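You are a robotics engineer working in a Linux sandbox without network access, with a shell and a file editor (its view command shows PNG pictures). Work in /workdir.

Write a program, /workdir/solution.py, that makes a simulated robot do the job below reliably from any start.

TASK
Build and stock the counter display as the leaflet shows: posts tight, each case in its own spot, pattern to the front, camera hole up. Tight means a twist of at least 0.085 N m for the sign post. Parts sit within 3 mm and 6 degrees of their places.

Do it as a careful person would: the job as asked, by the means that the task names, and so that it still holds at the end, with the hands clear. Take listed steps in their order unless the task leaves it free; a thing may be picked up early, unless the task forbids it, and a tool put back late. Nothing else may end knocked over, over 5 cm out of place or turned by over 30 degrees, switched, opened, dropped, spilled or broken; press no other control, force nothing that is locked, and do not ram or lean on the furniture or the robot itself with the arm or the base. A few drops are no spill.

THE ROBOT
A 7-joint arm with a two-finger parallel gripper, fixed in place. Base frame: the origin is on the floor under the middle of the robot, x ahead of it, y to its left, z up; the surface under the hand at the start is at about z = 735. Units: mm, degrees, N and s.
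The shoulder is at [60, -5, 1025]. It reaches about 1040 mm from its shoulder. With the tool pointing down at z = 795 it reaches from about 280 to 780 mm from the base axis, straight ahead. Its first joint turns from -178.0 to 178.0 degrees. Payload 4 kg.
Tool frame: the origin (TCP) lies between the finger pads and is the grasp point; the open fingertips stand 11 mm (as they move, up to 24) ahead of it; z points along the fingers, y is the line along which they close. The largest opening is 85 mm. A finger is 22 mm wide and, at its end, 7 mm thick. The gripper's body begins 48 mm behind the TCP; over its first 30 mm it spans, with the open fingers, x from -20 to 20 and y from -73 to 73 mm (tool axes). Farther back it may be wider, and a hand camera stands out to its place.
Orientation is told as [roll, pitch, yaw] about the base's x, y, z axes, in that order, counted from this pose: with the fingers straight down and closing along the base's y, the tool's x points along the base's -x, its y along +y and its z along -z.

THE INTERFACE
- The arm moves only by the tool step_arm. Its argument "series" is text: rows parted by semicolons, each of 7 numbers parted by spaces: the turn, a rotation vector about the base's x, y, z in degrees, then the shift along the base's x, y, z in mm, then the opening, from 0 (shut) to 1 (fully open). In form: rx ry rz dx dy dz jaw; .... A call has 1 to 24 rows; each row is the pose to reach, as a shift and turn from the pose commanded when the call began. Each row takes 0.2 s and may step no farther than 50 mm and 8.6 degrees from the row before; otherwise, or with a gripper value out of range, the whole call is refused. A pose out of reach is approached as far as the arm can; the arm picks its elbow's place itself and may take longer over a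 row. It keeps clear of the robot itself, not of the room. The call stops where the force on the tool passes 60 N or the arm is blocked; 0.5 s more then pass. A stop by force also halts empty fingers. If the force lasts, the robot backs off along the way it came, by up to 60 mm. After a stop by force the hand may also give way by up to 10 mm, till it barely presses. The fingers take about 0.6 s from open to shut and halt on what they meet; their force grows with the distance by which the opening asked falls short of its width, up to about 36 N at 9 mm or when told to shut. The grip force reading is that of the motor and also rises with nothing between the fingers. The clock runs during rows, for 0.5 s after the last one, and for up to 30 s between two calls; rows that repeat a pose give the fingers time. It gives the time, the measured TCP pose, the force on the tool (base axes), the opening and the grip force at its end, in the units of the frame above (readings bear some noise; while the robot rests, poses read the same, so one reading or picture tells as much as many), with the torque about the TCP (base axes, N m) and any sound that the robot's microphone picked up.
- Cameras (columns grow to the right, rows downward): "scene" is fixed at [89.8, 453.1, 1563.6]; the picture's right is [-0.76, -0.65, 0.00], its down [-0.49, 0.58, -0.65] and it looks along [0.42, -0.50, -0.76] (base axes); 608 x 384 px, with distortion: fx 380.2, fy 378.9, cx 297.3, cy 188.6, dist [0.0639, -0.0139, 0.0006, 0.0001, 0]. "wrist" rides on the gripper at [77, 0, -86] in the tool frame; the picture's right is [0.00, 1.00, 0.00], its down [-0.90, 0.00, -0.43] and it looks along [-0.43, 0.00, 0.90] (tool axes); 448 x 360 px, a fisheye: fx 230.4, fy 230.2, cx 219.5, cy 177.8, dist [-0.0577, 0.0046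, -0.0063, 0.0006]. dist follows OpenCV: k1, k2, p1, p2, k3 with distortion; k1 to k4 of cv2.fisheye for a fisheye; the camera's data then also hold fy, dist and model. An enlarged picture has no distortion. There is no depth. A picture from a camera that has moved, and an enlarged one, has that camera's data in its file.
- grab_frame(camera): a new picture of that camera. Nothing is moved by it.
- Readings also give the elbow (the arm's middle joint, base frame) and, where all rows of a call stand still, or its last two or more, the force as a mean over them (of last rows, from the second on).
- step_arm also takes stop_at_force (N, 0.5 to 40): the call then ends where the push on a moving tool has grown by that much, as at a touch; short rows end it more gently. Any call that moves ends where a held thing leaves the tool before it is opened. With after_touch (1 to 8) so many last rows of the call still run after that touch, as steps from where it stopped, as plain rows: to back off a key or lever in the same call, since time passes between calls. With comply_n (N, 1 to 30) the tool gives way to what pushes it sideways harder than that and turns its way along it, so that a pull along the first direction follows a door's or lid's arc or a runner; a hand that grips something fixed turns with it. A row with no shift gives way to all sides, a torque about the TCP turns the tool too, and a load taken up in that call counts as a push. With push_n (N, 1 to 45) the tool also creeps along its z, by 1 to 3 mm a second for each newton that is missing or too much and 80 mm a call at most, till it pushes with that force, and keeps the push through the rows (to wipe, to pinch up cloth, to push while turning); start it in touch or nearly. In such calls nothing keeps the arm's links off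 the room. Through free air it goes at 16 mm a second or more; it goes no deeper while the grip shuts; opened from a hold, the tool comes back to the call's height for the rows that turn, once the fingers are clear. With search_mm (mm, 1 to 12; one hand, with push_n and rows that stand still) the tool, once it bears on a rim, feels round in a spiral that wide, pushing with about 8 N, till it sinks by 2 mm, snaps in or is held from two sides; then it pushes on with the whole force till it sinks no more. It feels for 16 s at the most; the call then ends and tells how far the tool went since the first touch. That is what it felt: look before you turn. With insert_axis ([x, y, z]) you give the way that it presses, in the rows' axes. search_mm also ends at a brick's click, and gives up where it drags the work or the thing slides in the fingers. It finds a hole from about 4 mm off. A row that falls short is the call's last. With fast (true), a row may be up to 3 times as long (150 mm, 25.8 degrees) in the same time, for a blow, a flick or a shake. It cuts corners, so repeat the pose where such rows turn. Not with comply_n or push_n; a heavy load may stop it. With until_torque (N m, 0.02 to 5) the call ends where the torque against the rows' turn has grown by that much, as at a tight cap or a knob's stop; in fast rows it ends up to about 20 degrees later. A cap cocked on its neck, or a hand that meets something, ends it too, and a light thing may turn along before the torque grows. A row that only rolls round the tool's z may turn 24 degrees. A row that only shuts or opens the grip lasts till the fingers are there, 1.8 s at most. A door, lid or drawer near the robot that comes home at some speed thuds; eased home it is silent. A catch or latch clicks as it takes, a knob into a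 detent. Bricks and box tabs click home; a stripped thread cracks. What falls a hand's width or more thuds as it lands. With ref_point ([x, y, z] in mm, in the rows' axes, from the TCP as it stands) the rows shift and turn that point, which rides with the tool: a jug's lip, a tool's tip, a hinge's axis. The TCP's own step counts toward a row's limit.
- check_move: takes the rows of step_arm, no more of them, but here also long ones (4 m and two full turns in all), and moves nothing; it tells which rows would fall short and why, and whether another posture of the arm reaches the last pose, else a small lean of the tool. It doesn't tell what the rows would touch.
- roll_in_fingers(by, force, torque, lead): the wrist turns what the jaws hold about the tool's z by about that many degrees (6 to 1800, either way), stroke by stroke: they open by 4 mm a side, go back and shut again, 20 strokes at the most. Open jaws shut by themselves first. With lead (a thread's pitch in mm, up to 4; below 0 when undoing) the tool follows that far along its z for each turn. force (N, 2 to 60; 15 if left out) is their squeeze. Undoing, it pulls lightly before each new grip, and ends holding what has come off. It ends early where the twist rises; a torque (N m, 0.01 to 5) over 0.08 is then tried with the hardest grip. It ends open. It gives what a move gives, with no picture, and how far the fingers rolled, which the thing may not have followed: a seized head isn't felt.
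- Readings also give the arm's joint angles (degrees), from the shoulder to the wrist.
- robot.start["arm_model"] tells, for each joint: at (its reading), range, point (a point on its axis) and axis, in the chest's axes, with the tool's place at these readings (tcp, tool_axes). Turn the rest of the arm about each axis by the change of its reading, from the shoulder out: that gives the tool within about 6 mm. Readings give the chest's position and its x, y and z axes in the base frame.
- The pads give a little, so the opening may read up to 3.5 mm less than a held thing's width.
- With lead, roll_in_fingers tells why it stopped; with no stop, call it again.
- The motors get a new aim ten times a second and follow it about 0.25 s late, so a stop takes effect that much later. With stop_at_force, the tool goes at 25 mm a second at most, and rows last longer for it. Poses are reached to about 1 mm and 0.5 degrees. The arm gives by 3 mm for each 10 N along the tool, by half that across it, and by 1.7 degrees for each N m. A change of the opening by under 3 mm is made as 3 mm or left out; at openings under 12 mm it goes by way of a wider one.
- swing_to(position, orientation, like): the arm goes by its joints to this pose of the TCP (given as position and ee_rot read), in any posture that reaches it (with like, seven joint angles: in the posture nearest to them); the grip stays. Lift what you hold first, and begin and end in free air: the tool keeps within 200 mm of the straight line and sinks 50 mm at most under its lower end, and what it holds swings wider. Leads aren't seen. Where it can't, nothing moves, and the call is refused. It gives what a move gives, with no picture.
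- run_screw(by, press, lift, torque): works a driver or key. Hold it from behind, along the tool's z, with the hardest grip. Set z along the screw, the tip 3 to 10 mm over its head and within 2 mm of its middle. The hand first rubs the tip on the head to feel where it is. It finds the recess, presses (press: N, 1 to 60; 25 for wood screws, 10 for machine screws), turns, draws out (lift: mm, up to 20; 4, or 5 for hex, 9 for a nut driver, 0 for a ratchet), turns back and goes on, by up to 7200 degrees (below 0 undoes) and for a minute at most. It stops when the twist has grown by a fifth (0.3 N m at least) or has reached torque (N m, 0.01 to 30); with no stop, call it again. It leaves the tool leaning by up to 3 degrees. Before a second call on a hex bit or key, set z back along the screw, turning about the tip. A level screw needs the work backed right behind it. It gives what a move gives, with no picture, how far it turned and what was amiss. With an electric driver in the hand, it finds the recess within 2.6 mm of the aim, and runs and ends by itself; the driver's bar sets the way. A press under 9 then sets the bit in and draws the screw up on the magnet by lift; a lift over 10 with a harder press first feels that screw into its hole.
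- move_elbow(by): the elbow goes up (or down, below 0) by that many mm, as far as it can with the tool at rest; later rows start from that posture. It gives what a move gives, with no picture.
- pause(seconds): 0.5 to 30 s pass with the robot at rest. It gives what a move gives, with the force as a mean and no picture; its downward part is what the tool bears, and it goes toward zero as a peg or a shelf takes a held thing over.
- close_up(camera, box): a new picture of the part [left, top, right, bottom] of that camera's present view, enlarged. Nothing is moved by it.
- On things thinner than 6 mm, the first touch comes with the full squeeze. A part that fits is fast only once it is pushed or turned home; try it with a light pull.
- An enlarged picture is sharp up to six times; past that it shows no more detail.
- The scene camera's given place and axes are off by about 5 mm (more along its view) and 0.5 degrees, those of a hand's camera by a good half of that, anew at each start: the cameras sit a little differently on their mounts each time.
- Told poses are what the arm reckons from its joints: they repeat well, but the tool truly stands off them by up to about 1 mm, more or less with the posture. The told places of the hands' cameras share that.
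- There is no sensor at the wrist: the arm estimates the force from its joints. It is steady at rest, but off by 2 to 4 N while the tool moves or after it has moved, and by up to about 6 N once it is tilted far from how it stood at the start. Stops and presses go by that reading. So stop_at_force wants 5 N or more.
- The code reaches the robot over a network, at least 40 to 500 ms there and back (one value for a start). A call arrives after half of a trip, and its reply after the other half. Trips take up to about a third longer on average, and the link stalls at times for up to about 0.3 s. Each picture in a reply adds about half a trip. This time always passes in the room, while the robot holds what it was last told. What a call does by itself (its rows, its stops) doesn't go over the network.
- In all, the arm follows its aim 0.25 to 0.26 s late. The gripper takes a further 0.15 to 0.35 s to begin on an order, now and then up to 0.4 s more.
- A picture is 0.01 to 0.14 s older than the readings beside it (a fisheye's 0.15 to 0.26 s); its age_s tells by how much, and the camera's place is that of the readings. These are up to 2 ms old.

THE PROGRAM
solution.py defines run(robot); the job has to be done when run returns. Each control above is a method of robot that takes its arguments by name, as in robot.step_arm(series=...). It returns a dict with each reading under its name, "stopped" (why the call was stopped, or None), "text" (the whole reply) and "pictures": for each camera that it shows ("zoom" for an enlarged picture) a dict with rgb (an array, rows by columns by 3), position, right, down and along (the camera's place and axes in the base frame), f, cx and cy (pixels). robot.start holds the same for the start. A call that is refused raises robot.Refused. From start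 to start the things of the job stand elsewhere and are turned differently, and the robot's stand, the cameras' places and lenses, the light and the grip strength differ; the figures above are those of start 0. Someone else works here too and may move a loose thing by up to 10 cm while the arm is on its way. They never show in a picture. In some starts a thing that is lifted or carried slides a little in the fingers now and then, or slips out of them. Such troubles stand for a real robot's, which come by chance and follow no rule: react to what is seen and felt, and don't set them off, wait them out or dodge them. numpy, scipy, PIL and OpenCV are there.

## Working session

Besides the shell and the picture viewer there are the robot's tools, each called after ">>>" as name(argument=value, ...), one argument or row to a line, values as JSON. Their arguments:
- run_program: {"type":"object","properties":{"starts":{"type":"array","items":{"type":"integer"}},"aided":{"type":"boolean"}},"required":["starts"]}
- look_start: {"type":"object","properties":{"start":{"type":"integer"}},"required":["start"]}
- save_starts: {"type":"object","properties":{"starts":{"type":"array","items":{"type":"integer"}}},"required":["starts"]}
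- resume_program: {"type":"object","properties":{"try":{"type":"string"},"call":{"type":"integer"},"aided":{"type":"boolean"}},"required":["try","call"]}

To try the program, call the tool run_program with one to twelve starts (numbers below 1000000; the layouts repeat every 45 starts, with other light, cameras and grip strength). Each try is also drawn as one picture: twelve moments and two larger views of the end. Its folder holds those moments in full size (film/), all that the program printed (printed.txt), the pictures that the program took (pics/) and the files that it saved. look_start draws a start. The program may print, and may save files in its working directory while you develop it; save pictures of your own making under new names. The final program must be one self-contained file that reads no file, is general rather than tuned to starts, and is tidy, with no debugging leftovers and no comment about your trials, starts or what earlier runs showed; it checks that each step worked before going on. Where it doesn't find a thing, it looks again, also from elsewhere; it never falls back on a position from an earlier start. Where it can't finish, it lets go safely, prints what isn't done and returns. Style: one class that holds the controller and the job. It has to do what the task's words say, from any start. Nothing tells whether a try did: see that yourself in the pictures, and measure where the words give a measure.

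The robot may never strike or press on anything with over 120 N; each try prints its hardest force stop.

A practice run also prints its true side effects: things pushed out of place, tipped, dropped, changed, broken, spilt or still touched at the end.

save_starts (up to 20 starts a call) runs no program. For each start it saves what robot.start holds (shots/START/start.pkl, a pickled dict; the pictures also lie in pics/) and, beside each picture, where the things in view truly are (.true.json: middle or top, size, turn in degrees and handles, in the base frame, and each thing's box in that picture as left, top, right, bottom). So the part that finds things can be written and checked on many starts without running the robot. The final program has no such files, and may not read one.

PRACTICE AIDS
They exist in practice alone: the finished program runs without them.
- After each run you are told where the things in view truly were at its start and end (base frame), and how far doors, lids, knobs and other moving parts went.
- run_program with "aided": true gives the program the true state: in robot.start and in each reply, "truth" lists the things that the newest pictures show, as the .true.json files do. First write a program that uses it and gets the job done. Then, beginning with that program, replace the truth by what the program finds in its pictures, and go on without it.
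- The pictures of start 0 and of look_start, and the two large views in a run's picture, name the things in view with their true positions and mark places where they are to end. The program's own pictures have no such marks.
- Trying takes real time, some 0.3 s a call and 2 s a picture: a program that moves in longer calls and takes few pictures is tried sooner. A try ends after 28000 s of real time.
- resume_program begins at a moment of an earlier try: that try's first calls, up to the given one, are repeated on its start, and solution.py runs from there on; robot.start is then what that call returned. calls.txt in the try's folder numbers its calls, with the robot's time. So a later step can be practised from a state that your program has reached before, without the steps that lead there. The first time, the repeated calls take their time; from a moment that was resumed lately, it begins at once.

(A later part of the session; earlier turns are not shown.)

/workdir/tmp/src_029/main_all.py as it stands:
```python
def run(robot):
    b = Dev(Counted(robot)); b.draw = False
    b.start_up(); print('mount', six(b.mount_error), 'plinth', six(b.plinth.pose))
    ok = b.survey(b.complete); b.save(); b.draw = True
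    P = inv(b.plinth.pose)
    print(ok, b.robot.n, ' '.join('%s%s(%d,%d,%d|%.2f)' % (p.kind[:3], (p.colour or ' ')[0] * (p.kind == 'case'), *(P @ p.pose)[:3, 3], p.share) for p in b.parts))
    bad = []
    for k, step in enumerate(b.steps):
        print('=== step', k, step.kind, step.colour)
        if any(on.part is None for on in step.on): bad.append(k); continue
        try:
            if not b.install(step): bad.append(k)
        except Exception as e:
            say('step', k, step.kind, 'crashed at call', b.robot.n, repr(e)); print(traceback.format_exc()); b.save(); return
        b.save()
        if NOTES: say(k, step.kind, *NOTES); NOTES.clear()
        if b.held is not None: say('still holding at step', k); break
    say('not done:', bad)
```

```bash
cd /workdir/dev/src; cat f_1find.py f_2plan.py
```

```text
    # ------------------------------------------------------------ finding things

    @staticmethod
    def new_part(kind, colour, place, carrier=None):
        return SimpleNamespace(kind=kind, colour=colour, shape=SHAPES[kind], pose=place, carrier=carrier,
                               share=0.0, lost=False)

    def new_stand(self, kind, place, contents):
        """The tray or the rack, and after it the parts that stand in it."""
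        stand = self.new_part(kind, 'wood', place)
        return [stand] + [self.new_part(name, colour, place @ spot_, stand) for name, colour, spot_ in contents]

    def forget(self, part):
        self.parts = [other for other in self.parts if other is not part]

    def loose(self, kind):
        """The parts of a kind that stand upright by themselves."""
        return [part for part in self.parts if part.kind == kind and part.carrier is None and part.pose[2, 2] > 0.995
                and part is not self.held and not part.lost]

    def surest(self, view, options, spread=(3, 3, 3, 0.7, 0.7, 2.5)):
        """Of several guesses, each a list of parts, the one that fits the view best, moved to fit."""
        for members in options:
            change, share = self.fit([view], members, spread)
            for part in members:
                part.pose, part.share = change @ part.pose, share
        best = max(options, key=lambda members: members[0].share, default=None)
        return best if best and best[0].share >= SURE_FIT else None

    def find_plinth(self, view, middle, reach):
        guesses = spot(view, SHAPES['plinth'].face, 'wood', self.deck, middle, reach, 3)
        best = self.surest(view, [[self.new_part('plinth', 'wood', guess @ pose(turn=turn * UP))]
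                                  for guess in guesses for turn in (0, 180)])
        return best and best[0]

    def find_tray(self, view, middle, reach):
        guesses = spot(view, SHAPES['tray'].face, 'wood', self.deck - 2, middle, reach, 2)
        best = self.surest(view, [self.new_stand('tray', guess @ pose(turn=turn * UP), TRAY)
                                  for guess in guesses if norm((guess - self.plinth.pose)[:2, 3]) > 170
                                  for turn in (0, 90, 180, 270)])
        if best:
            self.tray = best[0]
            self.parts += best
            self.shift(self.tray, levelled(self.tray.pose, self.deck - 2) @ inv(self.tray.pose))
            leaflet_stand = box((-170, 0, 0), (230, 40, 305))[None]
            self.keep_out += list(moved(self.tray.pose @ pose((0, 150, -22), (-25, 0, 0)), leaflet_stand))

    def find_rack(self, view, middle, reach):
        """Finds the rack by one of its cases, trying that case in each slot."""
        for colour in ('teal', 'green', 'blue', 'yellow', 'orange'):
            for guess in spot(view, SHAPES['case'].face, colour, MAT + 6, middle, reach, 1):
                if guess[:3, 1] @ self.plinth.pose[:3, 1] < 0:
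                    guess = guess @ pose(turn=180 * UP)
                options = [self.new_stand('rack', guess @ inv(slot), RACK) for _, _, slot in RACK]
                self.surest(view, options, (5, 5, 3, 0.4, 0.4, 2.5))
                for members in sorted(options, key=lambda members: -members[0].share):
                    if members[0].share >= SURE_FIT and self.name_cases(view, members[1:]):
                        self.rack = members[0]
                        self.parts += members
                        return

    @staticmethod
    def name_cases(view, cases):
        """Names the cases by the colours of their tops. Tells whether each colour was there."""
        top = np.array(list(product(np.linspace(-30, 30, 13), (-3, 0, 3), [148])))
        colours = sample(view.image, np.array([project(view, apply(case.pose, top)) for case in cases]))
        votes = np.array([tinted(colours, name).mean(1) for name in CASE_COLOURS])
        names, columns = linear_sum_assignment(-votes)
        for name, column in zip(CASE_COLOURS, columns):
            cases[column].colour = name
        return votes[names, columns].min() > 0.3

    @staticmethod
    def settle(part):
        """Stands a loose part level on the mat or the bench, if it is nearly so."""
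        height = part.pose[2, 3]
        level = MAT if height > (MAT + BENCH) / 2 else BENCH
        if part.kind in LOOSE and angle(part.pose[:3, 2], UP) < 1.5 and abs(height - level) < 3:
            part.pose = levelled(part.pose, np.clip(height, level - 1.8, level + 1.2), part.shape.face[2])

    def find_loose(self, view, middle, reach, kinds=LOOSE):
        """Follows the loose parts round a place, forgets those that are gone and takes note of new ones."""
        for kind in kinds:
            for part in self.loose(kind):
                if norm(part.pose[:2, 3] - middle[:2]) < reach:
                    shown = len(self.outline(view, [part], np.eye(4))[0])
                    if shown > 60 and not self.measure(part, [view], SPREADS[kind], least=SURE_FIT):
                        self.forget(part)
                    self.settle(part)
        for kind in kinds:
            colour, count = LOOSE[kind]
            missing = count - sum(part.kind == kind for part in self.parts)
            guesses = spot(view, SHAPES[kind].face, colour, MAT, middle, reach, count + 3) if missing > 0 else []
            fresh = [[self.new_part(kind, colour, guess)] for guess in guesses]
            self.surest(view, fresh, SPREADS[kind] + np.array((1, 1, 0, 0, 0, 1)))
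            for part, in sorted(fresh, key=lambda members: -members[0].share):
                free = clearance(part.pose[None], part.shape.boxes, self.obstacles(self.held)[1:])[0] > -4
                if part.share >= SURE_FIT and free and missing > 0:
                    self.settle(part)
                    self.parts.append(part)
                    missing -= 1

    def calibrate(self):
        """Finds how the camera truly sits on the hand, from views of the plinth all round."""
        sights = []
        for height, roll, lean in ((270, 0, 0), (180, -95, 0), (180, 95, 0), (230, 0, 24), (230, 0, -20)):
            bearing = self.bearing(self.plinth.pose[:3, 3])
            tool = tool_pose((*(self.plinth.pose[:3, 3] + height * UP), *pose(turn=bearing * UP)[:2, 0] * lean,
                              bearing + 180 + roll))
            self.travel(tool)
            view = self.close_view(apply(self.plinth.pose, self.plinth.shape.corners))
            change, share = self.fit([view], [self.plinth], (5, 5, 5, 1.5, 1.5, 1.5))
            if share < SURE_FIT:
                return False
            points = self.outline(view, [self.plinth], change)[0][::6]
            sights.append((view, apply(inv(change @ self.plinth.pose), points), project(view, points)))

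        def misses(x):
            for view, _, _ in sights:
                view.camera = view.told @ pose(x[:3], x[3:6])
            place = self.plinth.pose @ pose(x[6:9], x[9:])
            return np.concatenate([(project(view, apply(place, points)) - pixels).ravel()
                                   for view, points, pixels in sights] + [x / (5, 5, 5, .5, .5, .5, 9, 9, 9, 2, 2, 2)])

        best = least_squares(misses, np.zeros(12))
        self.mount_error = pose(best.x[:3], best.x[3:6])
        place = self.plinth.pose @ pose(best.x[6:9], best.x[9:])
        self.deck = place[2, 3]
        self.plinth.pose = levelled(place, self.deck)
        return np.sqrt(np.mean(best.fun ** 2)) < 1.0

    def start_up(self):
        """Finds the plinth, looking round the bench if need be, and calibrates the camera on it."""
        self.raise_elbow()
        bearing = self.bearing(self.tool[:3, 3])
        for aside in (0, 0, 35, -35, 70, -70, 0):
            place = apply(pose(self.shoulder, (bearing + aside) * UP), (420, 0, SURVEY_LEVEL + 20 - self.shoulder[2]))
            self.travel(tool_pose((*place, 0, 0, bearing + aside + 180)))
            self.plinth = self.find_plinth(self.wide_view(), place, 450)
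            if self.plinth:
                self.parts = [self.plinth]
                self.travel(pose((self.plinth.pose - self.tool)[:3, 3] * (1, 1, 0)) @ self.tool)
                if self.calibrate():
                    for slot in (step.on[0] for step in self.steps if step.kind == 'card'):
                        slot.part = self.new_part('slot', None, self.plinth.pose @ slot.seat, self.plinth)
                        self.parts.append(slot.part)
                    return
                self.move(raised(self.tool, SURVEY_LEVEL - self.tool[2, 3]), 25.0)
        raise RuntimeError('the plinth was not found')

    def find_again(self, stand):
        """Looks from well above for the plinth, the tray or the rack, which someone may have moved."""
        used = []
        for _ in range(3):
            used.append(self.vantage(stand.pose[:3, 3], 420, used, SURVEY_LEVEL - 30, stand))
            self.travel(used[-1])
            view, known = self.wide_view(), stand.pose
            for reaches in ([3], [20, 6, 3], [60, 20, 6, 3]):
                for reach in reaches:
                    change, share = self.fit([view], self.family(stand), (reach, reach, 0.1, 0.01, 0.01, reach / 5))
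                    self.shift(stand, change)
                if share >= GOOD_FIT and self.measure(stand, [view], STAND_SPREAD, least=FAIR_FIT):
                    return
                self.shift(stand, known @ inv(stand.pose))
        raise RuntimeError(f'the {stand.kind} was not found')

    def fallen_poses(self, part, views, middle, reach):
        """Guesses at a lost part: where it was, in a seat or a slot, or lying any way up on the mat or a stand."""
        guesses = [part.pose] + [self.plinth.pose @ step.seat for step in self.steps if step.kind == part.kind]
        guesses += [stand.pose @ place for stand, contents in ((self.tray, TRAY), (self.rack, RACK))
                    for kind, _, place in contents if kind == part.kind]
        for top, view, (level, tilt) in product(AXES, views, ((MAT, 0), (self.deck, 0), (self.deck + 18, 11))):
            rest = resting(part.shape, top)
            face = apply(rest, part.shape.corners).max(0)
            for guess in spot(view, face, part.colour, level, middle, reach, 4) if face[2] < STEADY else ():
                guesses += [guess @ pose(turn=turn * UP) @ pose(turn=(0, tilt, 0)) @ rest for turn in (0, 180)]
        centre = part.shape.corners.mean(0)
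        known = [apply(other.pose, centre) for other in self.parts if other.kind == part.kind and other is not part]
        return [guess for guess in guesses if norm((apply(guess, centre) - middle)[:2]) < reach + 60
                and all(norm((apply(guess, centre) - place)[:2]) > 12 for place in known)]

    def find_lost(self, part):
        """Looks for a lost part from two sides, first round where it was and then patch by patch."""
        last = np.r_[apply(part.pose, part.shape.corners.mean(0))[:2], self.deck]
        size = norm(np.ptp(part.shape.corners, axis=0))
        level, used = self.deck + 40 + min(size, 260), []
        looks = [(last, 240 + size / 2), (last, 440)] + [(patch, 420) for patch in apply(self.plinth.pose, PATCHES)]
        for middle, distance in looks:
            views = []
            for _ in range(2):
                with suppress(RuntimeError):
                    used.append(self.vantage(middle, distance, used[-3:], level, part))
                    self.travel(used[-1])
                    views.append(self.close_view(middle + ring(0.55 * distance, 0), 0))
            if self.refit(part, views, self.fallen_poses(part, views, middle, distance / 2), FALLEN_ROUNDS):
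                part.carrier, part.lost = None, False
                return self.settle(part)
        raise RuntimeError('the part was not found')

    def refit(self, part, views, guesses, rounds):
        """Gives a part the pose that explains the most edges, if that fits well. Long parts seldom turn over."""
        size, middle = np.ptp(part.shape.corners, axis=0), pose(part.shape.corners.mean(0))
        spread = np.r_[np.maximum((size + size.max()) / 45, 4),
                       np.minimum(900 / np.hypot(np.roll(size, 1), np.roll(size, 2)), 12)]
        obstacles, known, results = self.obstacles(part, self.held)[1:], part.pose, []
        for scale, by_chance, kept in rounds:
            results = []
            for part.pose in guesses:
                change, share = self.fit(views, [part], scale * spread, about=part.pose @ middle)
                place = change @ part.pose
                sunk = clearance(place[None], part.shape.boxes, obstacles)[0] < (-4 if part.kind in (*LOOSE, 'post') else -19)
                share -= 0.5 * (sunk or apply(place, part.shape.edges[:, 0])[:, 2].min() < BENCH - 4)
                length = sum(self.outline(view, [part], change)[2].sum() for view in views)
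                results.append(((share - by_chance) * length * (1 + size.max() / 3000 * place[2, 2]), share, place))
            results = sorted(results, key=lambda result: -result[0])[:kept]
            guesses = end_for_end(part.shape, [place for _, _, place in results])
        found = bool(results) and results[0][1] >= FAIR_FIT
        part.pose = results[0][2] if found else known
        return found

    def complete(self):
        counts = [sum(part.kind == kind for part in self.parts) >= count for kind, (_, count) in LOOSE.items()]
        return all(counts) and self.tray is not None and self.rack is not None

    def survey(self, enough):
        """Looks over the bench, patch by patch and then from other sides, until enough is known."""
        used = {}
        for patch in PATCHES * 3:
            if enough():
                return True
            middle = apply(self.plinth.pose, patch)
            with suppress(RuntimeError):
                tool = self.vantage(middle, 400, used.setdefault(patch, []), SURVEY_LEVEL - 30)
                used[patch].append(tool)
                if self.tray is None and self.tool[2, 3] < SURVEY_LEVEL - 40:
                    self.move(raised(self.tool, SURVEY_LEVEL - self.tool[2, 3]), 25.0)
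                self.travel(tool)
                if self.tray is None or self.rack is None:
                    view = self.wide_view()
                    if self.tray is None:
                        self.find_tray(view, middle, 260)
                    if self.rack is None:
                        self.find_rack(view, middle, 260)
                self.find_loose(self.close_view(middle + ring(200, 0), 0), middle, 220)
        return enough()

    # ------------------------------------------------------------ choosing grips

    def seat(self, step):
        """Where a step's part belongs, following the play of the parts that carry it."""
        seat = self.plinth.pose @ step.seat
        if not step.on:
            return seat
        ends = np.outer(SIDES, (SHAPES[step.kind].face[0], 0, 0))
        carriers = step.on[0], step.on[-1]
        ends = np.array([apply(inv(seat) @ on.part.pose @ inv(on.seat) @ step.seat, end)
                         for on, end in zip(carriers, ends)])
        return seat @ pose(ends.mean(0) * (1, 1, 0), np.degrees((ends[1] - ends[0])[1] / norm(ends[1] - ends[0])) * UP)

    def difficulty(self, tools, width, *but):
        """The cost of working at each tool pose and of rising from it: near things and near the arm's limits."""
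        tools = np.concatenate([raised(tools, by) for by in (0, 14, 32, 48)])
        pins = [moved(part.pose, part.shape.pins) for part in self.parts if not any(part is other for other in but)]
        obstacles = np.concatenate([self.obstacles(*but)[1:], *pins])
        gaps = clearance(tools, hand_boxes(width + LET_GO), obstacles, 12.0).reshape(4, -1).min(0)
        strain = self.posture(tools)[1].reshape(4, -1)[:3].max(0)
        beyond = (strain > 1) | (angle(tools[:len(gaps), :3, 2], -UP) > 57)
        return 0.25 * (12 - gaps) ** 2 + 60 * np.maximum(1 - gaps, 0) + 20 * strain ** 2 + 500 * beyond

    def best_placing(self, step, part, hold, width):
        """The cost of the best way to set a part down, and the part's poses in the seat as it enters and ends."""
        rule = HANDLING[step.kind]
        turn, cant, short = np.array(list(product(rule.turns, rule.cants, rule.shorts))).T
        tipped = pose(turn=np.outer(cant, unit(np.cross(hold[:3, 1], UP))))
        lift = short + width / 2 * np.abs(np.sin(np.radians(cant)))
        aside = tipped[:, :3, 2] * (1, 1, 0) * (rule.entry - lift[:, None]) / 2
        round_ = pose(turn=np.outer(turn, UP))
        corner = pose((np.sign(hold[0, 3]) * (part.shape.face[0] - CORNER), 0, CORNER))
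        tipped = tipped @ corner @ pose(turn=(0, np.sign(hold[0, 3]) * rule.dip, 0)) @ inv(corner)
        enter = round_ @ pose((0, rule.bias, rule.entry)) @ tipped
        end = round_ @ pose(np.outer(lift, UP) - aside) @ tipped
        tools = self.seat(step) @ end @ hold
        costs = self.difficulty(tools, width, part) + 0.8 * np.abs(cant) + 0.6 * short
        if step.kind == 'post':
            costs += 0.1 * np.abs(self.posture(tools)[0][:, 6] - 40)
        best = costs.argmin()
        return costs[best], SimpleNamespace(enter=enter[best], end=end[best], round=round_[best])

    def best_parking(self, part, top, hold, width):
        """The cost of the best way to lay a part on the mat with one of its axes up, and the tool pose for it."""
        x, y, yaw = np.array([(*place, yaw) for place in PARKING for yaw in range(0, 360, 30)]).T
        places = self.plinth.pose @ pose(np.c_[x, y, 0 * x + MAT - self.deck], np.outer(yaw, UP))
        places = places @ resting(part.shape, top)
        costs = self.difficulty(places @ hold, width, part) + 1e3 * (lowest(places @ hold, hand_boxes(width)) < MAT)
        costs += 10 * (25 - clearance(places, part.shape.boxes, self.obstacles(part)[1:]))
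        costs += 0.05 * norm((places - self.plinth.pose)[:, :2, 3], axis=1)
        return costs.min(), places[costs.argmin()] @ hold

    def reaching(self, part, holds, width):
        """The tool poses for some holds, raised to clear what the part lies on, and their costs."""
        tools, hand = part.pose @ holds, np.concatenate([hand_boxes(width), hand_boxes(width + 13)])
        lifts = np.maximum(lowest(part.pose, part.shape.boxes) + 1.7 - lowest(tools, hand), 0)
        tools = pose(np.outer(lifts, UP)) @ tools
        lever = norm((tools @ (0, 0, fingertip(width), 1))[:, :2] - apply(part.pose, part.shape.corners.mean(0))[:2], axis=1)
        costs = self.difficulty(tools, width + 4, part) + lifts + 0.08 * lever + (lever / 20) ** 2
        costs += 1e3 * ((lifts > 9) | (clearance(tools, hand_boxes(width)[12:], moved(part.pose, part.shape.boxes)) < 2))
        for miss in self.misses:
            costs += 40 * (norm((tools - miss)[:, :3] * (30, 30, 30, 1), axis=(1, 2)) < 10)
        return tools, costs + 0.004 * np.abs(self.posture(tools)[0][:, 6] - self.reading['joint angles'][6])

    def direct_grips(self, step, part):
        """Ways to take a part straight to its seat, each with a function that tells the cost of the rest."""
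        rule, face = HANDLING[part.kind], part.shape.face
        cants = np.array(rule.pick_cants, float)
        for yaw, offset, lean, less in product(rule.yaws, rule.offsets, rule.leans, rule.shallower):
            width = 2 * face[1 if yaw % 180 == 0 else 0]
            height = face[2] - rule.depth + less + 11 * abs(np.sin(np.radians(lean)))
            grasp = pose(height * UP, yaw * UP) @ DOWN @ pose((offset, 0, 0))
            wrist = pose(turn=(0, lean, 0)) @ pose(-fingertip(width) * UP)
            tools, costs = self.reaching(part, grasp @ pose(turn=np.outer(cants, AXES[0])) @ wrist, width)
            costs += 2.5 * np.abs(cants) - 0.04 * offset + 0.2 * abs(lean) + max(2 * less, -0.05 * less)
            hold = inv(part.pose) @ tools[0]
            yield SimpleNamespace(cost=costs.min(), tool=tools[costs.argmin()], hold=hold, width=width, slack=3.0,
                                  rest=partial(self.best_placing, step, part, hold, width), parks=False)

    def parking_grips(self, part):
        """Ways to move a part to a free spot on the mat, as much nearer to upright as one grip allows."""
        points, up = part.shape.edges[:, 0], part.pose[2, :3]
        middle, size = (points.min(0) + points.max(0)) / 2, np.ptp(points, axis=0)
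        turns_left = [0 if top[2] == 1 else 1 if 0 < np.abs(np.cross(top, UP)) @ size < 70 else 2 for top in AXES]
        for across in (axis for axis in AXES if abs(axis) @ size < 70 and abs(axis @ up) < 0.7):
            width, down = abs(across) @ size, -unit(up - across * (across @ up))
            grasp = pose(middle)
            grasp[:3, :3] = np.c_[np.cross(across, down), across, down]
            length, _, height = size @ np.abs(grasp[:3, :3]) / 2
            offset, depth, lean, cant = np.array(list(product(
                both_ways(0.35 * length, 0.7 * length), (min(2 * height - 8, 26), min(height, 13)),
                both_ways(15, 30, 45), both_ways(10, 20, 30)))).T
            holds = grasp @ pose(np.c_[offset, 0 * offset, depth - height], np.outer(lean, AXES[1]))
            holds = holds @ pose(turn=np.outer(cant, AXES[0])) @ pose(-fingertip(width) * UP)
            tools, costs = self.reaching(part, holds, width)
            costs += HARD + 0.1 * np.abs(lean) + 1.5 * np.abs(cant) + (26 - depth)
            for k, (top, left) in product(np.argsort(costs), zip(AXES, turns_left)):
                hold = inv(part.pose) @ tools[k] @ pose(turn=(-cant[k], 0, 0))
                if hold[:3, 2] @ top < -0.55 and across @ top == 0 and abs(top) @ size < STEADY and costs[k] < 3 * HARD:
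                    yield SimpleNamespace(cost=costs[k] + 60 * left, tool=tools[k], hold=hold, width=width, parks=True,
                                          slack=3 + abs(cant[k]) / 3, rest=partial(self.best_parking, part, top, hold, width))

    def best_grip(self, step, part):
        """The cheapest way to take a part: its cost, the tool pose, the hold and the width between the pads."""
        best = SimpleNamespace(cost=np.inf)
        for plans in (self.direct_grips(step, part), self.parking_grips(part) if part.kind in LOOSE else ()):
            for plan in sorted(plans, key=lambda plan: plan.cost) if best.cost > HARD else ():
                if plan.cost < best.cost:
                    cost, plan.end = plan.rest()
                    plan.cost += cost
                    best = plan if plan.cost < best.cost else best
        return best
```

```bash
cd /workdir/dev/src; cat f_3act.py f_4job.py main_all.py main_final.py
```

```text
    # ------------------------------------------------------------ taking and setting down

    def candidates(self, step):
        """The known parts that would do for a step."""
        taken = [other.part for other in self.steps if other is not step]
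        return [part for part in self.parts if part.kind == step.kind and part.colour == step.colour
                and not any(part is other for other in taken)]

    def choose(self, step):
        """The part that is easiest to take for a step; it is searched for if none is known."""
        if not self.survey(lambda: bool(self.candidates(step))):
            step.part = self.new_part(step.kind, step.colour, self.seat(step))
            step.part.lost = True
            self.parts.append(step.part)
            raise RuntimeError('the part was not found')
        return min(self.candidates(step), key=lambda part: self.best_grip(step, part).cost
                   + 0.01 * norm((part.pose - self.seat(step))[:2, 3]) - 3 * HARD * (part is step.part))

    def close_up_of(self, part):
        return self.close_view(apply(part.pose, part.shape.corners), 16)

    def look_round(self, part):
        """Brings a part's stand and the loose parts near it up to date. Tells whether the part is still known."""
        view = self.wide_view()
        if part.carrier is not None and not self.measure(part.carrier, [view], STAND_SPREAD):
            raise RuntimeError(f'the {part.carrier.kind} was not seen')
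        self.find_loose(view, part.pose[:3, 3], 160)
        return any(part is other for other in self.parts)

    def clear_above(self, tool, least=0.0):
        """The pose raised by at least so much, and farther if the wide open hand needs it."""
        tools = pose(np.outer(np.arange(least, 330, 10), UP)) @ tool
        return tools[np.argmax(clearance(tools, hand_boxes(FULL_OPENING), self.obstacles()) > 8)]

    def fetch(self, step):
        """Takes the part for a step and lifts it clear. A loose part is measured from two sides first."""
        for _ in range(8):
            part = self.choose(step)
            plan, views = self.best_grip(step, part), []
            if plan.cost > 3 * HARD:
                step.part, part.lost = part, True
                raise RuntimeError('the part cannot be gripped where it lies')
            above = self.clear_above(plan.tool @ pose(-(HANDLING[part.kind].depth + 55) * UP))
            if part.carrier is None:
                sides = np.array([self.clear_above(pose(above[:3, 1] * 60 * side) @ above) for side in SIDES])
                self.travel(sides[np.argmin(sides[:, 2, 3] + 100 * self.posture(sides)[1])])
                views.append(self.close_up_of(part))
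            self.travel(above)
            count = len(self.parts)
            if not self.look_round(part):
                if part is step.part and len(self.parts) < count:
                    self.parts.append(part)
                    part.lost = True
                    raise RuntimeError('the part is not where it was left')
                continue
            step.part = part
            views.insert(0, self.close_up_of(part))
            if part.pose[2, 2] < 0.9:
                self.refit(part, views, end_for_end(part.shape, [part.pose]), FALLEN_ROUNDS[1:])
            if not self.measure(part, views, SPREADS[part.kind], least=FAIR_FIT - 0.03 * (TRIES - step.tries)):
                part.lost = True
                raise RuntimeError('the part was not seen from close by')
            self.settle(part)
            expected, plan = plan.tool, self.best_grip(step, part)
            if norm((expected - plan.tool)[:3, 3]) < 30 and norm(turn_of(plan.tool @ inv(expected))) < 20:
                self.take(part, plan)
                if not plan.parks:
                    return
                self.park(plan.end @ inv(plan.hold))
        raise RuntimeError('the part could not be taken')

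    def take(self, part, plan):
        rule = HANDLING[part.kind]
        self.misses.append(plan.tool)
        self.set_jaws(plan.width + 13)
        side = max(AXES @ part.pose[:3, :3].T, key=lambda normal: normal @ plan.tool[:3, 1])
        above = pose(unit(UP - side * side[2]) * (rule.depth + 6)) @ plan.tool
        self.move(raised(above, max(8.0, (self.tool - above)[2, 3] - 30)))
        self.trim(above)
        if self.sink(plan.tool, 3.0, 8) > 1.5:
            raise RuntimeError('the fingers met something')
        self.set_jaws(plan.width - rule.squeeze)
        if not plan.width - 4.5 < self.reading['grip_width'] < plan.width + plan.slack:
            raise RuntimeError('the fingers did not close on the part')
        self.held, self.width, part.carrier = part, max(plan.width, self.reading['grip_width']), None
        self.source, self.misses = part.pose, []
        miss = inv(self.tool) @ part.pose @ plan.hold
        self.grip = pose(miss[:3, 3] * (1, 0, 1), turn_of(miss) * (0, 1, 0)) @ inv(plan.hold)
        self.move(raised(self.tool, 26 + rule.sag), 3.0)

    def park(self, place):
        """Sets the held part down away from its seat."""
        self.travel(raised(place @ inv(self.grip), 26 + HANDLING[self.held.kind].sag))
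        for nudge in NUDGES:
            tool = place @ pose((*nudge, 0)) @ inv(self.grip)
            self.trim(raised(tool, 22))
            if self.sink(raised(tool, -1), 1.5, 6) < 7:
                self.let_go()
                return self.withdraw()
        raise RuntimeError('the part could not be set down')

    def find_grip(self, views):
        """Finds how the part sits in the fingers. The farther it seems to have slid, the better it has to fit."""
        part, rule = self.held, HANDLING[self.held.kind]
        known, pads = part.pose, self.tool @ pose((fingertip(self.width) - rule.depth / 2) * UP)
        tries = [(0, 0, (1, 0.3, 3, rule.wobble, 0.1, rule.wobble))]
        tries += [(*slide, (2, 0.3, 3.5, max(rule.wobble, 1), 1.7, rule.wobble)) for slide in SLIDES if slide[0] < rule.depth]
        best, best_share, bar = known, 0.0, 0.0
        for number, (drop, swing, spread) in enumerate(tries):
            part.pose = raised(pads @ pose(turn=(0, swing, 0)) @ inv(pads) @ known, -drop)
            change, share = self.fit(views, [part], spread, pads)
            slid = inv(pads) @ change @ part.pose @ inv(known) @ pads
            merit = share - 0.06 * (number > 0) - 0.005 * (norm(slid[:3, 3]) + norm(turn_of(slid)))
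            if merit > bar:
                best, best_share, bar = change @ part.pose, share, merit
            if bar > 0.72:
                break
        if best_share < 0.5:
            raise RuntimeError('the part was not seen in the hand')
        part.pose, self.grip = best, inv(self.tool) @ best

    def look_at_hand(self, step, earlier=()):
        """Measures how the part sits in the fingers and, in the same pictures, the display. Gives the close-ups.

        Earlier close-ups have the part in the same place before another background, and so tell the two apart.
        """
        part, rule = self.held, HANDLING[self.held.kind]
        part.pose = self.tool @ self.grip
        corners = apply(part.pose, part.shape.corners)
        views = [self.close_view(np.vstack([corners, apply(self.seat(step), ring(35, 0))]))]
        if rule.aside:
            feet = corners[part.shape.corners[:, 2] < 1]
            views.append(self.close_view(feet[np.argsort(apply(inv(self.tool), feet)[:, 0])[-2:]]))
        for view in earlier:
            carried = self.tool @ inv(view.tool)
            view.tool, view.camera, view.hand = self.tool, carried @ view.camera, moved(carried, view.hand)
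        self.find_grip([*views, *earlier])
        self.look_at_display([self.wide_view(), views[0]])
        for on in step.on:
            seen = on.kind == 'post' or self.measure(on.part, views, (0.5, 0.5, 0.01, 0.01, 0.01, 0.5), search=False)
            if on.kind == 'holder' and not seen and not self.measure(on.part, views, SEATED):
                on.part.lost = True
                raise RuntimeError('the holder was not seen')
        return views

    def look_at_display(self, views):
        self.shift(self.plinth, levelled(self.plinth.pose, self.deck) @ inv(self.plinth.pose))
        if not self.measure(self.plinth, views, STAND_SPREAD):
            raise RuntimeError('the plinth was not seen')

    def look_at_posts(self, posts):
        """Measures the tip of the post under the camera, which is far nearer to the hand than the plinth is."""
        tips = [apply(post.pose, ring(8, SHOULDER + 10)) for post in posts]
        view = self.close_view(max(tips, key=lambda tip: apply(inv(self.tool), tip)[0, 0]))
        change, share = self.fit([view], posts, (1.5, 1.5, 0.3, 0.01, 0.01, 0.01))
        for post in posts if share >= GOOD_FIT else ():
            self.shift(post, change)

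    def astray(self, place):
        """How far any corner of the held part is from where it would be at a place."""
        return np.abs(apply(self.held.pose - place, self.held.shape.corners)).max()

    def line_up(self, step):
        """Brings the held part to a little above its seat and measures it. Gives the placing and the close-ups."""
        rule, views = HANDLING[step.kind], []
        for _ in range(4):
            placing = self.best_placing(step, self.held, inv(self.grip), self.width)[1]
            waiting = pose((0, -rule.aside, 12 + rule.sag)) @ placing.enter
            self.travel(self.seat(step) @ waiting @ inv(self.grip))
            views = self.look_at_hand(step)
            if self.astray(self.seat(step) @ waiting) < 7:
                if step.kind == 'sign':
                    self.look_at_posts([on.part for on in step.on])
                return placing, views
        raise RuntimeError('the part would not line up')

    def set_down(self, step):
        """Lowers the held part into its seat, a little to one side or another if it catches, and lets go."""
        for nudge in NUDGES:
            placing, views = self.line_up(step)
            enter, end = pose((*nudge, 2.5)) @ placing.enter, pose((*nudge, 0)) @ placing.end
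            self.move(raised(self.seat(step) @ enter @ inv(self.grip), 1.5))
            self.look_at_hand(step, views)
            if self.astray(self.seat(step) @ enter) > 7:
                continue
            self.trim(self.seat(step) @ enter @ inv(self.grip))
            left = self.sink(self.seat(step) @ end @ inv(self.grip), 1.2, 6)
            if left < min(0.6 * (placing.enter - placing.end)[2, 3], HANDLING[step.kind].play):
                break
            self.move(raised(self.seat(step) @ enter @ inv(self.grip), 2), 2.0)
        else:
            raise RuntimeError('the part did not go in')
        self.let_go()
        step.part.pose, step.part.lost, step.turned = self.seat(step), True, 0.0
        step.part.carrier = self.plinth
        if step.kind != 'post':
            self.withdraw()
            self.inspect(step)

    def screw(self, step):
        """Lines the hand up with a post that stands on its stud, and turns the post until it is tight."""
        step.part.lost = True
        middle = apply(step.part.pose, (SHOULDER - HANDLING['post'].depth + 4 + fingertip(14)) * UP)
        tool = tool_pose((*middle, 0, 0, self.here()[5]))
        if norm(self.tool[:3, 3] - middle) > 8:
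            self.travel(raised(tool, 70))
            self.set_jaws(30)
        self.trim(tool)
        for _ in range(6):
            stop = self.command('roll_in_fingers', by=720, force=60, torque=TIGHT, lead=PITCH)
            step.turned += abs(self.reading['fingers rolled'])
            if stop and 'torque asked' not in stop:
                break
            if stop and (step.turned > 1000 or abs(self.reading['fingers rolled']) < 15):
                self.opening = self.reading['grip_width']
                self.withdraw()
                return self.inspect(step)
        raise RuntimeError('the post did not get tight')

    def let_go(self):
        self.held.pose = self.tool @ self.grip
        self.held = None
        self.set_jaws(self.width + LET_GO)

    def withdraw(self):
        """Rises until the hand is free, and opens it wide."""
        self.move(raised(self.tool, 22), 3.0)
        self.move(self.clear_above(self.tool, 25))
        self.set_jaws(FULL_OPENING)

    def sits(self, step):
        """Whether the foot of a step's part is in its seat, whichever way round it fits."""
        part, seat = step.part, self.seat(step)
        feet = part.shape.corners[part.shape.corners[:, 2] < 1]
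        for turn in HANDLING[step.kind].turns:
            turned = part.pose @ pose(turn=turn * UP)
            off = np.abs(apply(inv(seat) @ turned, feet) - feet)
            if off.max() < 7.0 and (off[:, 2].max() < 3.8 or step.kind == 'post'):
                part.pose, part.carrier = turned if off.max() < 3.8 and step.kind != 'post' else seat, self.plinth
                return True
        return False

    def inspect(self, step):
        """Looks whether a step's part sits in its seat: from where the hand is, and if in doubt from other sides."""
        part, used, views = step.part, [], []
        tipping = SPREADS[part.kind][3] if part.kind in ('case', 'card') else 0.0
        spreads = np.add(SEATED, (0, 0, 0, tipping, 0, 0)), np.maximum(SPREADS[part.kind], (2, 2, 5, 0, 0, 0))
        part.lost = True
        self.look_at_display([self.wide_view()])
        for repeat in range(3):
            if repeat:
                part.pose = self.seat(step)
                self.travel(self.vantage(apply(part.pose, part.shape.face[2] * UP), 220, used, subject=part))
            used.append(self.tool)
            views = [self.close_up_of(part), *views[:1]]
            if self.measure(part, views, *spreads) and self.sits(step):
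                part.lost = False
                return
        raise RuntimeError('the part does not sit right')

    def straighten(self, step):
        """A case tips forward in its holder. Rocking it back sets its foot to the front wall, and it stays upright."""
        case, seat = step.part, self.seat(step)
        if apply(inv(self.plinth.pose @ step.seat) @ case.pose, case.shape.face[2] / 2 * UP)[1] > -2.2:
            return
        opening, height = 36.0, case.shape.face[2] - 10
        tools = np.array([[seat @ pose((0, face - 11, height + fingertip(opening)), yaw * UP) @ DOWN
                           for yaw in (90, 270)] for face in (-23, 8)])
        costs = sum(self.difficulty(pair, opening, case) for pair in tools)
        costs += 0.01 * np.abs(self.posture(tools[0])[0][:, 6] - self.reading['joint angles'][6])
        free, pushed = tools[:, costs.argmin()]
        self.set_jaws(opening)
        self.travel(raised(free, 25))
        self.trim(free)
        self.move(pushed, 2.5)
        self.move(free, 2.0)
        case.pose = seat @ pose((0, -0.8, 0), (1, 0, 0))
        self.withdraw()
        self.inspect(step)
    # ------------------------------------------------------------ the whole job

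    def install(self, step):
        """Does one step of the leaflet, or what is left of it."""
        if step.part is None or step.part.carrier is not self.plinth:
            if self.held is None:
                self.fetch(step)
            self.set_down(step)
        if step.kind == 'post':
            self.screw(step)
        if step.kind == 'case':
            self.straighten(step)
        step.done = True

    def recover(self, trouble):
        """Gets the hand free after something has gone wrong, and finds the stand that may have been moved."""
        if self.held is None:
            self.set_jaws(self.reading['grip_width'] + LET_GO)
            self.withdraw()
        else:
            self.move(raised(self.tool, 15), 3.0)
        for stand in (self.plinth, self.tray, self.rack):
            if stand is not None and (stand.kind in trouble or stand is self.plinth and 'tight' in trouble):
                self.find_again(stand)

    def attempt(self, step, action, stake=1):
        """Runs an action for a step, at the cost of some of the step's tries if it goes wrong."""
        try:
            action(step)
        except RuntimeError as trouble:
            print(f'{step.kind}: {trouble}')
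            step.tries -= stake
            with suppress(RuntimeError):
                self.recover(str(trouble))

    def track_down(self, step):
        """Finds a step's lost part. If it is not in its seat, it may have upset others as it fell."""
        self.find_lost(step.part)
        if not self.sits(step):
            step.done, self.upset = False, True

    def check(self, step):
        top = apply(step.part.pose, step.part.shape.face[2] * UP)
        self.travel(self.vantage(top, 200, subject=step.part))
        self.inspect(step)
        if step.kind == 'case':
            self.straighten(step)

    def review(self):
        """Looks again at each part on the display, but for those that are vouched for by a part which they carry."""
        self.upset, self.reviewed = False, True
        for step in reversed(self.steps):
            if step.done and not any(on is step for other in self.steps if other.done for on in other.on):
                self.attempt(step, self.check)

    def put_back(self):
        """Lets go of a part that cannot be fitted, where it was taken from."""
        with suppress(RuntimeError):
            self.park(self.source)
        if self.held is not None:
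            with suppress(RuntimeError):
                self.sink(raised(self.tool, -400), 20.0, 6)
                self.let_go()
                self.withdraw()

    def work(self):
        """Does the steps in their order. Lost parts are tracked down first, and the display is reviewed last."""
        while True:
            open_steps = [step for step in self.steps if step.tries > 0]
            lost = [step for step in open_steps if step.part is not None and step.part.lost]
            ready = [step for step in open_steps if not step.done and all(on.done and not on.part.lost for on in step.on)]
            if lost:
                self.attempt(lost[0], self.track_down, 3)
            elif self.held is not None and not (ready and ready[0].part is self.held):
                self.put_back()
                if self.held is not None:
                    return
            elif ready and not self.upset:
                self.attempt(ready[0], self.install)
                self.reviewed = False
            elif self.upset or not self.reviewed:
                self.review()
            else:
                return


    def build(self):
        """Does the whole job, takes the hand away and tells what is not done."""
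        try:
            self.start_up()
            self.survey(self.complete)
            self.work()
        except RuntimeError as trouble:
            print(trouble)
        with suppress(RuntimeError):
            self.withdraw()
        undone = [f'step {number} ({step.kind})' for number, step in enumerate(self.steps, 1)
                  if not step.done or step.part.lost]
        print('Not done: ' + ', '.join(undone) if undone else 'The display is built and stocked.')


def run(robot):
    b = Dev(Counted(robot)); b.draw = False
    b.steps = b.steps[:LAST]
    try: b.build()
    except Exception as e:
        say('crashed at call', b.robot.n, repr(e)); print(traceback.format_exc())
    b.save()
    say('not done:', [k for k, s in enumerate(b.steps) if not s.done or s.part.lost], 'calls', b.robot.n)


def run(robot):
    DisplayBuilder(robot).build()
```

```bash
cd /workdir/dev; cat src/harness.py | head -170; cat mk.sh lg.sh; ./mk.sh main_all.py; python -c "import ast;ast.parse(open('/workdir/solution.py').read())"
```

```text
# ================================================================ development harness
import os, pickle, time, json, traceback
np.set_printoptions(precision=2, suppress=True, linewidth=200)


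class Counted:
    def __init__(self, robot, n=0):
        self._r, self.n, self.start, self.Refused = robot, n, robot.start, robot.Refused
        self.truth = robot.start.get('truth')

    def __getattr__(self, name):
        def call(**k):
            self.n += 1
            try: r = getattr(self._r, name)(**k)
            except self.Refused as e:
                self.n -= 1; print('   refused', name, e, {a: b for a, b in k.items() if a != 'series'}); raise
            with open('moves.txt', 'a') as f: say(self.n, name, r.get('clock'), r.get('position'), r.get('ee_rot'), r.get('contact_force'), r.get('grip_width'), r.get('joint angles'), (k.get('series') or '').split(';')[-1], len((k.get('series') or '').split(';')), file=f)
            if name == 'roll_in_fingers': print('   [%d] rolled' % self.n, r.get('fingers rolled'), r.get('grip_force'))
            if r.get('truth'): self.truth = r['truth']
            if r.get('stopped'): print('   [%d] %s stopped: %s' % (self.n, name, r['stopped']), r.get('position'), r.get('contact_force'))
            if 'left the' in (r.get('stopped') or ''): NOTES.append('[%d] LEFT' % self.n)
            if 'sound' in r.get('text', ''): print('   [%d]' % self.n, [l for l in r['text'].split('\n') if 'sound' in l])
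            return r
        return call


def six(T):
    return np.r_[T[:3, 3], turn_of(T)]


def overlay(self, view, members, change, name):
    im = cv2.resize(np.clip(view.image, 0, 255).astype(np.uint8)[:, :, ::-1], None, fx=2, fy=2, interpolation=cv2.INTER_CUBIC)
    P, T, _, _ = self.outline(view, members, change)
    if len(P) > 3:
        off, _, trust, gates = nearest_edges(view, P, T, 0.5, None)
        for u, ok in zip(project(view, P), (trust > 0) & (np.abs(off) < 0.8 * gates)):
            cv2.circle(im, tuple(int(round(((a + .5) * 2 - .5) * 16)) for a in u), 14, (0, 255, 0) if ok else (0, 0, 255), -1, cv2.LINE_AA, 4)
    os.makedirs('ov', exist_ok=True)
    cv2.imwrite('ov/' + name + '.jpg', im)


class Dev(DisplayBuilder):
    draw = True
    nfit = 0

    def fit(self, views, members, spread, about=None, search=True):
        f = members[0].pose if about is None else about
        change, share = super().fit(views, members, spread, about, search)
        if about is not None and spread[0] > 1 and (members[0] is self.held or spread[0] > 1.5): return change, share
        self.nfit += 1
        n = getattr(self.robot, 'n', 0)
        print('   [%d] fit#%d %s%s %.2f d=%s -> %s' % (n, self.nfit, members[0].kind, '+' * (len(members) > 1), share, six(inv(f) @ change @ f), six(change @ members[0].pose)))
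        if self.draw:
            os.makedirs('fits', exist_ok=True)
            index = lambda q: next((i for i, p in enumerate(self.parts) if p is q), None)
            strip = lambda p: dict(kind=p.kind, colour=p.colour, pose=p.pose.copy())
            pickle.dump(dict(parts=[strip(p) for p in self.parts if not any(p is m for m in members)], members=[strip(m) for m in members], keep_out=self.keep_out, spread=spread, frame=f, search=search, change=change, share=share, held=members[0] is self.held,
                             views=[{a: b for a, b in v.__dict__.items() if a not in ('image', 'maps')} for v in views]), open('fits/%03d_%d_%s.pkl' % (n, self.nfit, members[0].kind), 'wb'))
            for k, v in enumerate(views): overlay(self, v, members, change, '%03d_%d_%s%d' % (n, self.nfit, members[0].kind, k))
        return change, share

    def as_view(self, picture):
        v = super().as_view(picture); v.call = getattr(self.robot, 'n', 0)
        return v

    def look_at_hand(self, step, earlier=()):
        before = self.grip
        views = super().look_at_hand(step, earlier)
        d = six(self.grip @ inv(before)); d[:3] = (inv(before) @ np.r_[0, 0, 0, 1] - inv(self.grip) @ np.r_[0, 0, 0, 1])[:3]
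        if norm(d[:3]) > 3 or norm(d[3:]) > 3: note(self, 'slid %s' % d.round(1))
        return views

    def take(self, part, plan):
        print('  take', part.kind, part.colour, 'hold', coordinates(plan.hold, 0), 'cost %.1f' % plan.cost, 'parks' * plan.parks, 'tool', coordinates(plan.tool, 0), 'j', self.posture(plan.tool))
        if plan.parks or plan.cost > 80: note(self, 'cost %d' % plan.cost + ' parks' * plan.parks)
        super().take(part, plan)
        print('  taken width', self.reading['grip_width'], 'force', self.reading['contact_force'], self.reading['joint angles'])

    def line_up(self, step):
        p, views = super().line_up(step)
        print('  lined up', step.kind, 'end', six(p.end), 'grip', coordinates(inv(self.grip), 0), self.reading['joint angles'])
        return p, views

    def inspect(self, step):
        try: super().inspect(step)
        finally: print('  inspected', step.kind, six(inv(self.seat(step)) @ step.part.pose), 'on plinth', six(inv(self.plinth.pose) @ step.part.pose))

    def sink(self, goal, pace, force):
        left = super().sink(goal, pace, force)
        if left > 3 + 5.5 * (self.held is not None and self.held.kind == 'post'): note(self, 'caught %.0f' % left)
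        print('  sank, left %.1f' % left, 'F', self.reading['contact_force'])
        return left

    def let_go(self):
        print('  let go at', six(inv(self.plinth.pose) @ self.tool @ self.grip), 'F', self.reading['contact_force'])
        super().let_go()

    drops = {}
    sends = 0

    def send(self, shifts, turns, **options):
        self.sends = self.sends + 1 if self.held is not None else 0
        k = next((k for k, s in enumerate(self.steps) if s.part is self.held), None) if self.held is not None else None
        if k in self.drops and self.sends == self.drops[k][0]:
            cut = max(1, int(len(shifts) * self.drops.pop(k)[1]))
            wide = min(85, self.width + 14) / 85
            rows = [(*turn, *shift, self.opening / 85 if i < cut - 2 else wide) for i, (shift, turn) in enumerate(zip(shifts[:cut + 1], turns[:cut + 1]))]
            rows += [rows[-1]] * 3
            self.robot.step_arm(series=';'.join(' '.join(f'{v:.3f}' for v in row) for row in rows[:24]))
            note(self, 'DROP')
            return super().send(np.zeros((4, 3)), np.zeros((4, 3)))
        return super().send(shifts, turns, **options)

    def find_lost(self, part):
        self.save()
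        super().find_lost(part)
        note(self, 'found %s up %s' % ((inv(self.plinth.pose) @ part.pose)[:3, 3].round(), part.pose[2, :3].round(2)))

    def attempt(self, step, action, stake=1):
        k = next(k for k, s in enumerate(self.steps) if s is step)
        print('=== step', k, step.kind, step.colour, action.__name__)
        super().attempt(step, action, stake)
        if action.__name__ == 'install': self.save()
        if NOTES: say(k, step.kind, *NOTES); NOTES.clear()

    def work(self):
        self.save(); self.draw = True
        P = inv(self.plinth.pose)
        print('mount', six(self.mount_error), 'plinth', six(self.plinth.pose))
        print(self.complete(), self.robot.n, ' '.join('%s%s(%d,%d,%d|%.2f)' % (p.kind[:3], (p.colour or ' ')[0] * (p.kind == 'case'), *(P @ p.pose)[:3, 3], p.share) for p in self.parts))
        if not self.complete(): say('survey incomplete')
        rng = np.random.default_rng(int(abs(self.plinth.pose[0, 3]) * 1000))
        self.drops = {int(rng.choice(ks)): (int(rng.integers(*SENDS)), rng.uniform(0.3, 0.9)) for ks in GROUPS}
        super().work()

    def save(self):
        d = {k: v for k, v in self.__dict__.items() if k != 'robot'}
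        d['reading'] = {k: v for k, v in d['reading'].items() if k != 'pictures'}
        os.makedirs('st', exist_ok=True)
        pickle.dump(d, open('st/%d.pkl' % self.robot.n, 'wb'))
        print('== saved at call', self.robot.n, 'clock', self.reading['clock'], 'real %.0f' % (time.time() - T0), flush=True)

    @classmethod
    def restore(cls, robot, path):
        self = cls.__new__(cls)
        self.__dict__.update(pickle.load(open(path, 'rb')))
        self.robot = robot
        for p in self.parts: p.shape = SHAPES[p.kind]
        for p in self.parts: p.lost = getattr(p, 'lost', False)
        return self


NOTES, GROUPS, SENDS, LAST = [], [], (2, 4), 99


def note(b, text):
    NOTES.append('[%d] %s' % (b.robot.n, text)); print('  NOTE', text)


T0 = time.time()
import builtins
say = builtins.print


def print(*a, **k):
    with open('log.txt', 'a') as f: say(*a, file=f)
    if len(a) == 1 and isinstance(a[0], str) and a[0].split(':')[0] in HANDLING: NOTES.append(a[0][:70])
#!/bin/sh
# usage: mk.sh main.py  -> solution.py
cd /workdir/dev/src
cat a_geom.py b_shapes.py c_vision.py d_job.py e_class.py f_*.py harness.py > ../lib.py 2>/dev/null
[ -n "$1" ] && cat ../lib.py $1 > /workdir/solution.py
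python -c "import ast;ast.parse(open('/workdir/solution.py').read())"
#!/bin/sh
# usage: lg.sh run [grep -v pattern]
sed 's/np.float64//; s/; the commanded pose.*got//; s/the force on the tool changed by as much as was asked/FORCE/; s/  */ /g; s/ j (array.*//' /workdir/runs/$1/log.txt | cut -c1-190 | grep -v "^ File\|^ [a-z~^]*[.(=]\|^ *~\|^Traceback\|saved at\|^$" | grep -v "${2:-XXXX}"
```

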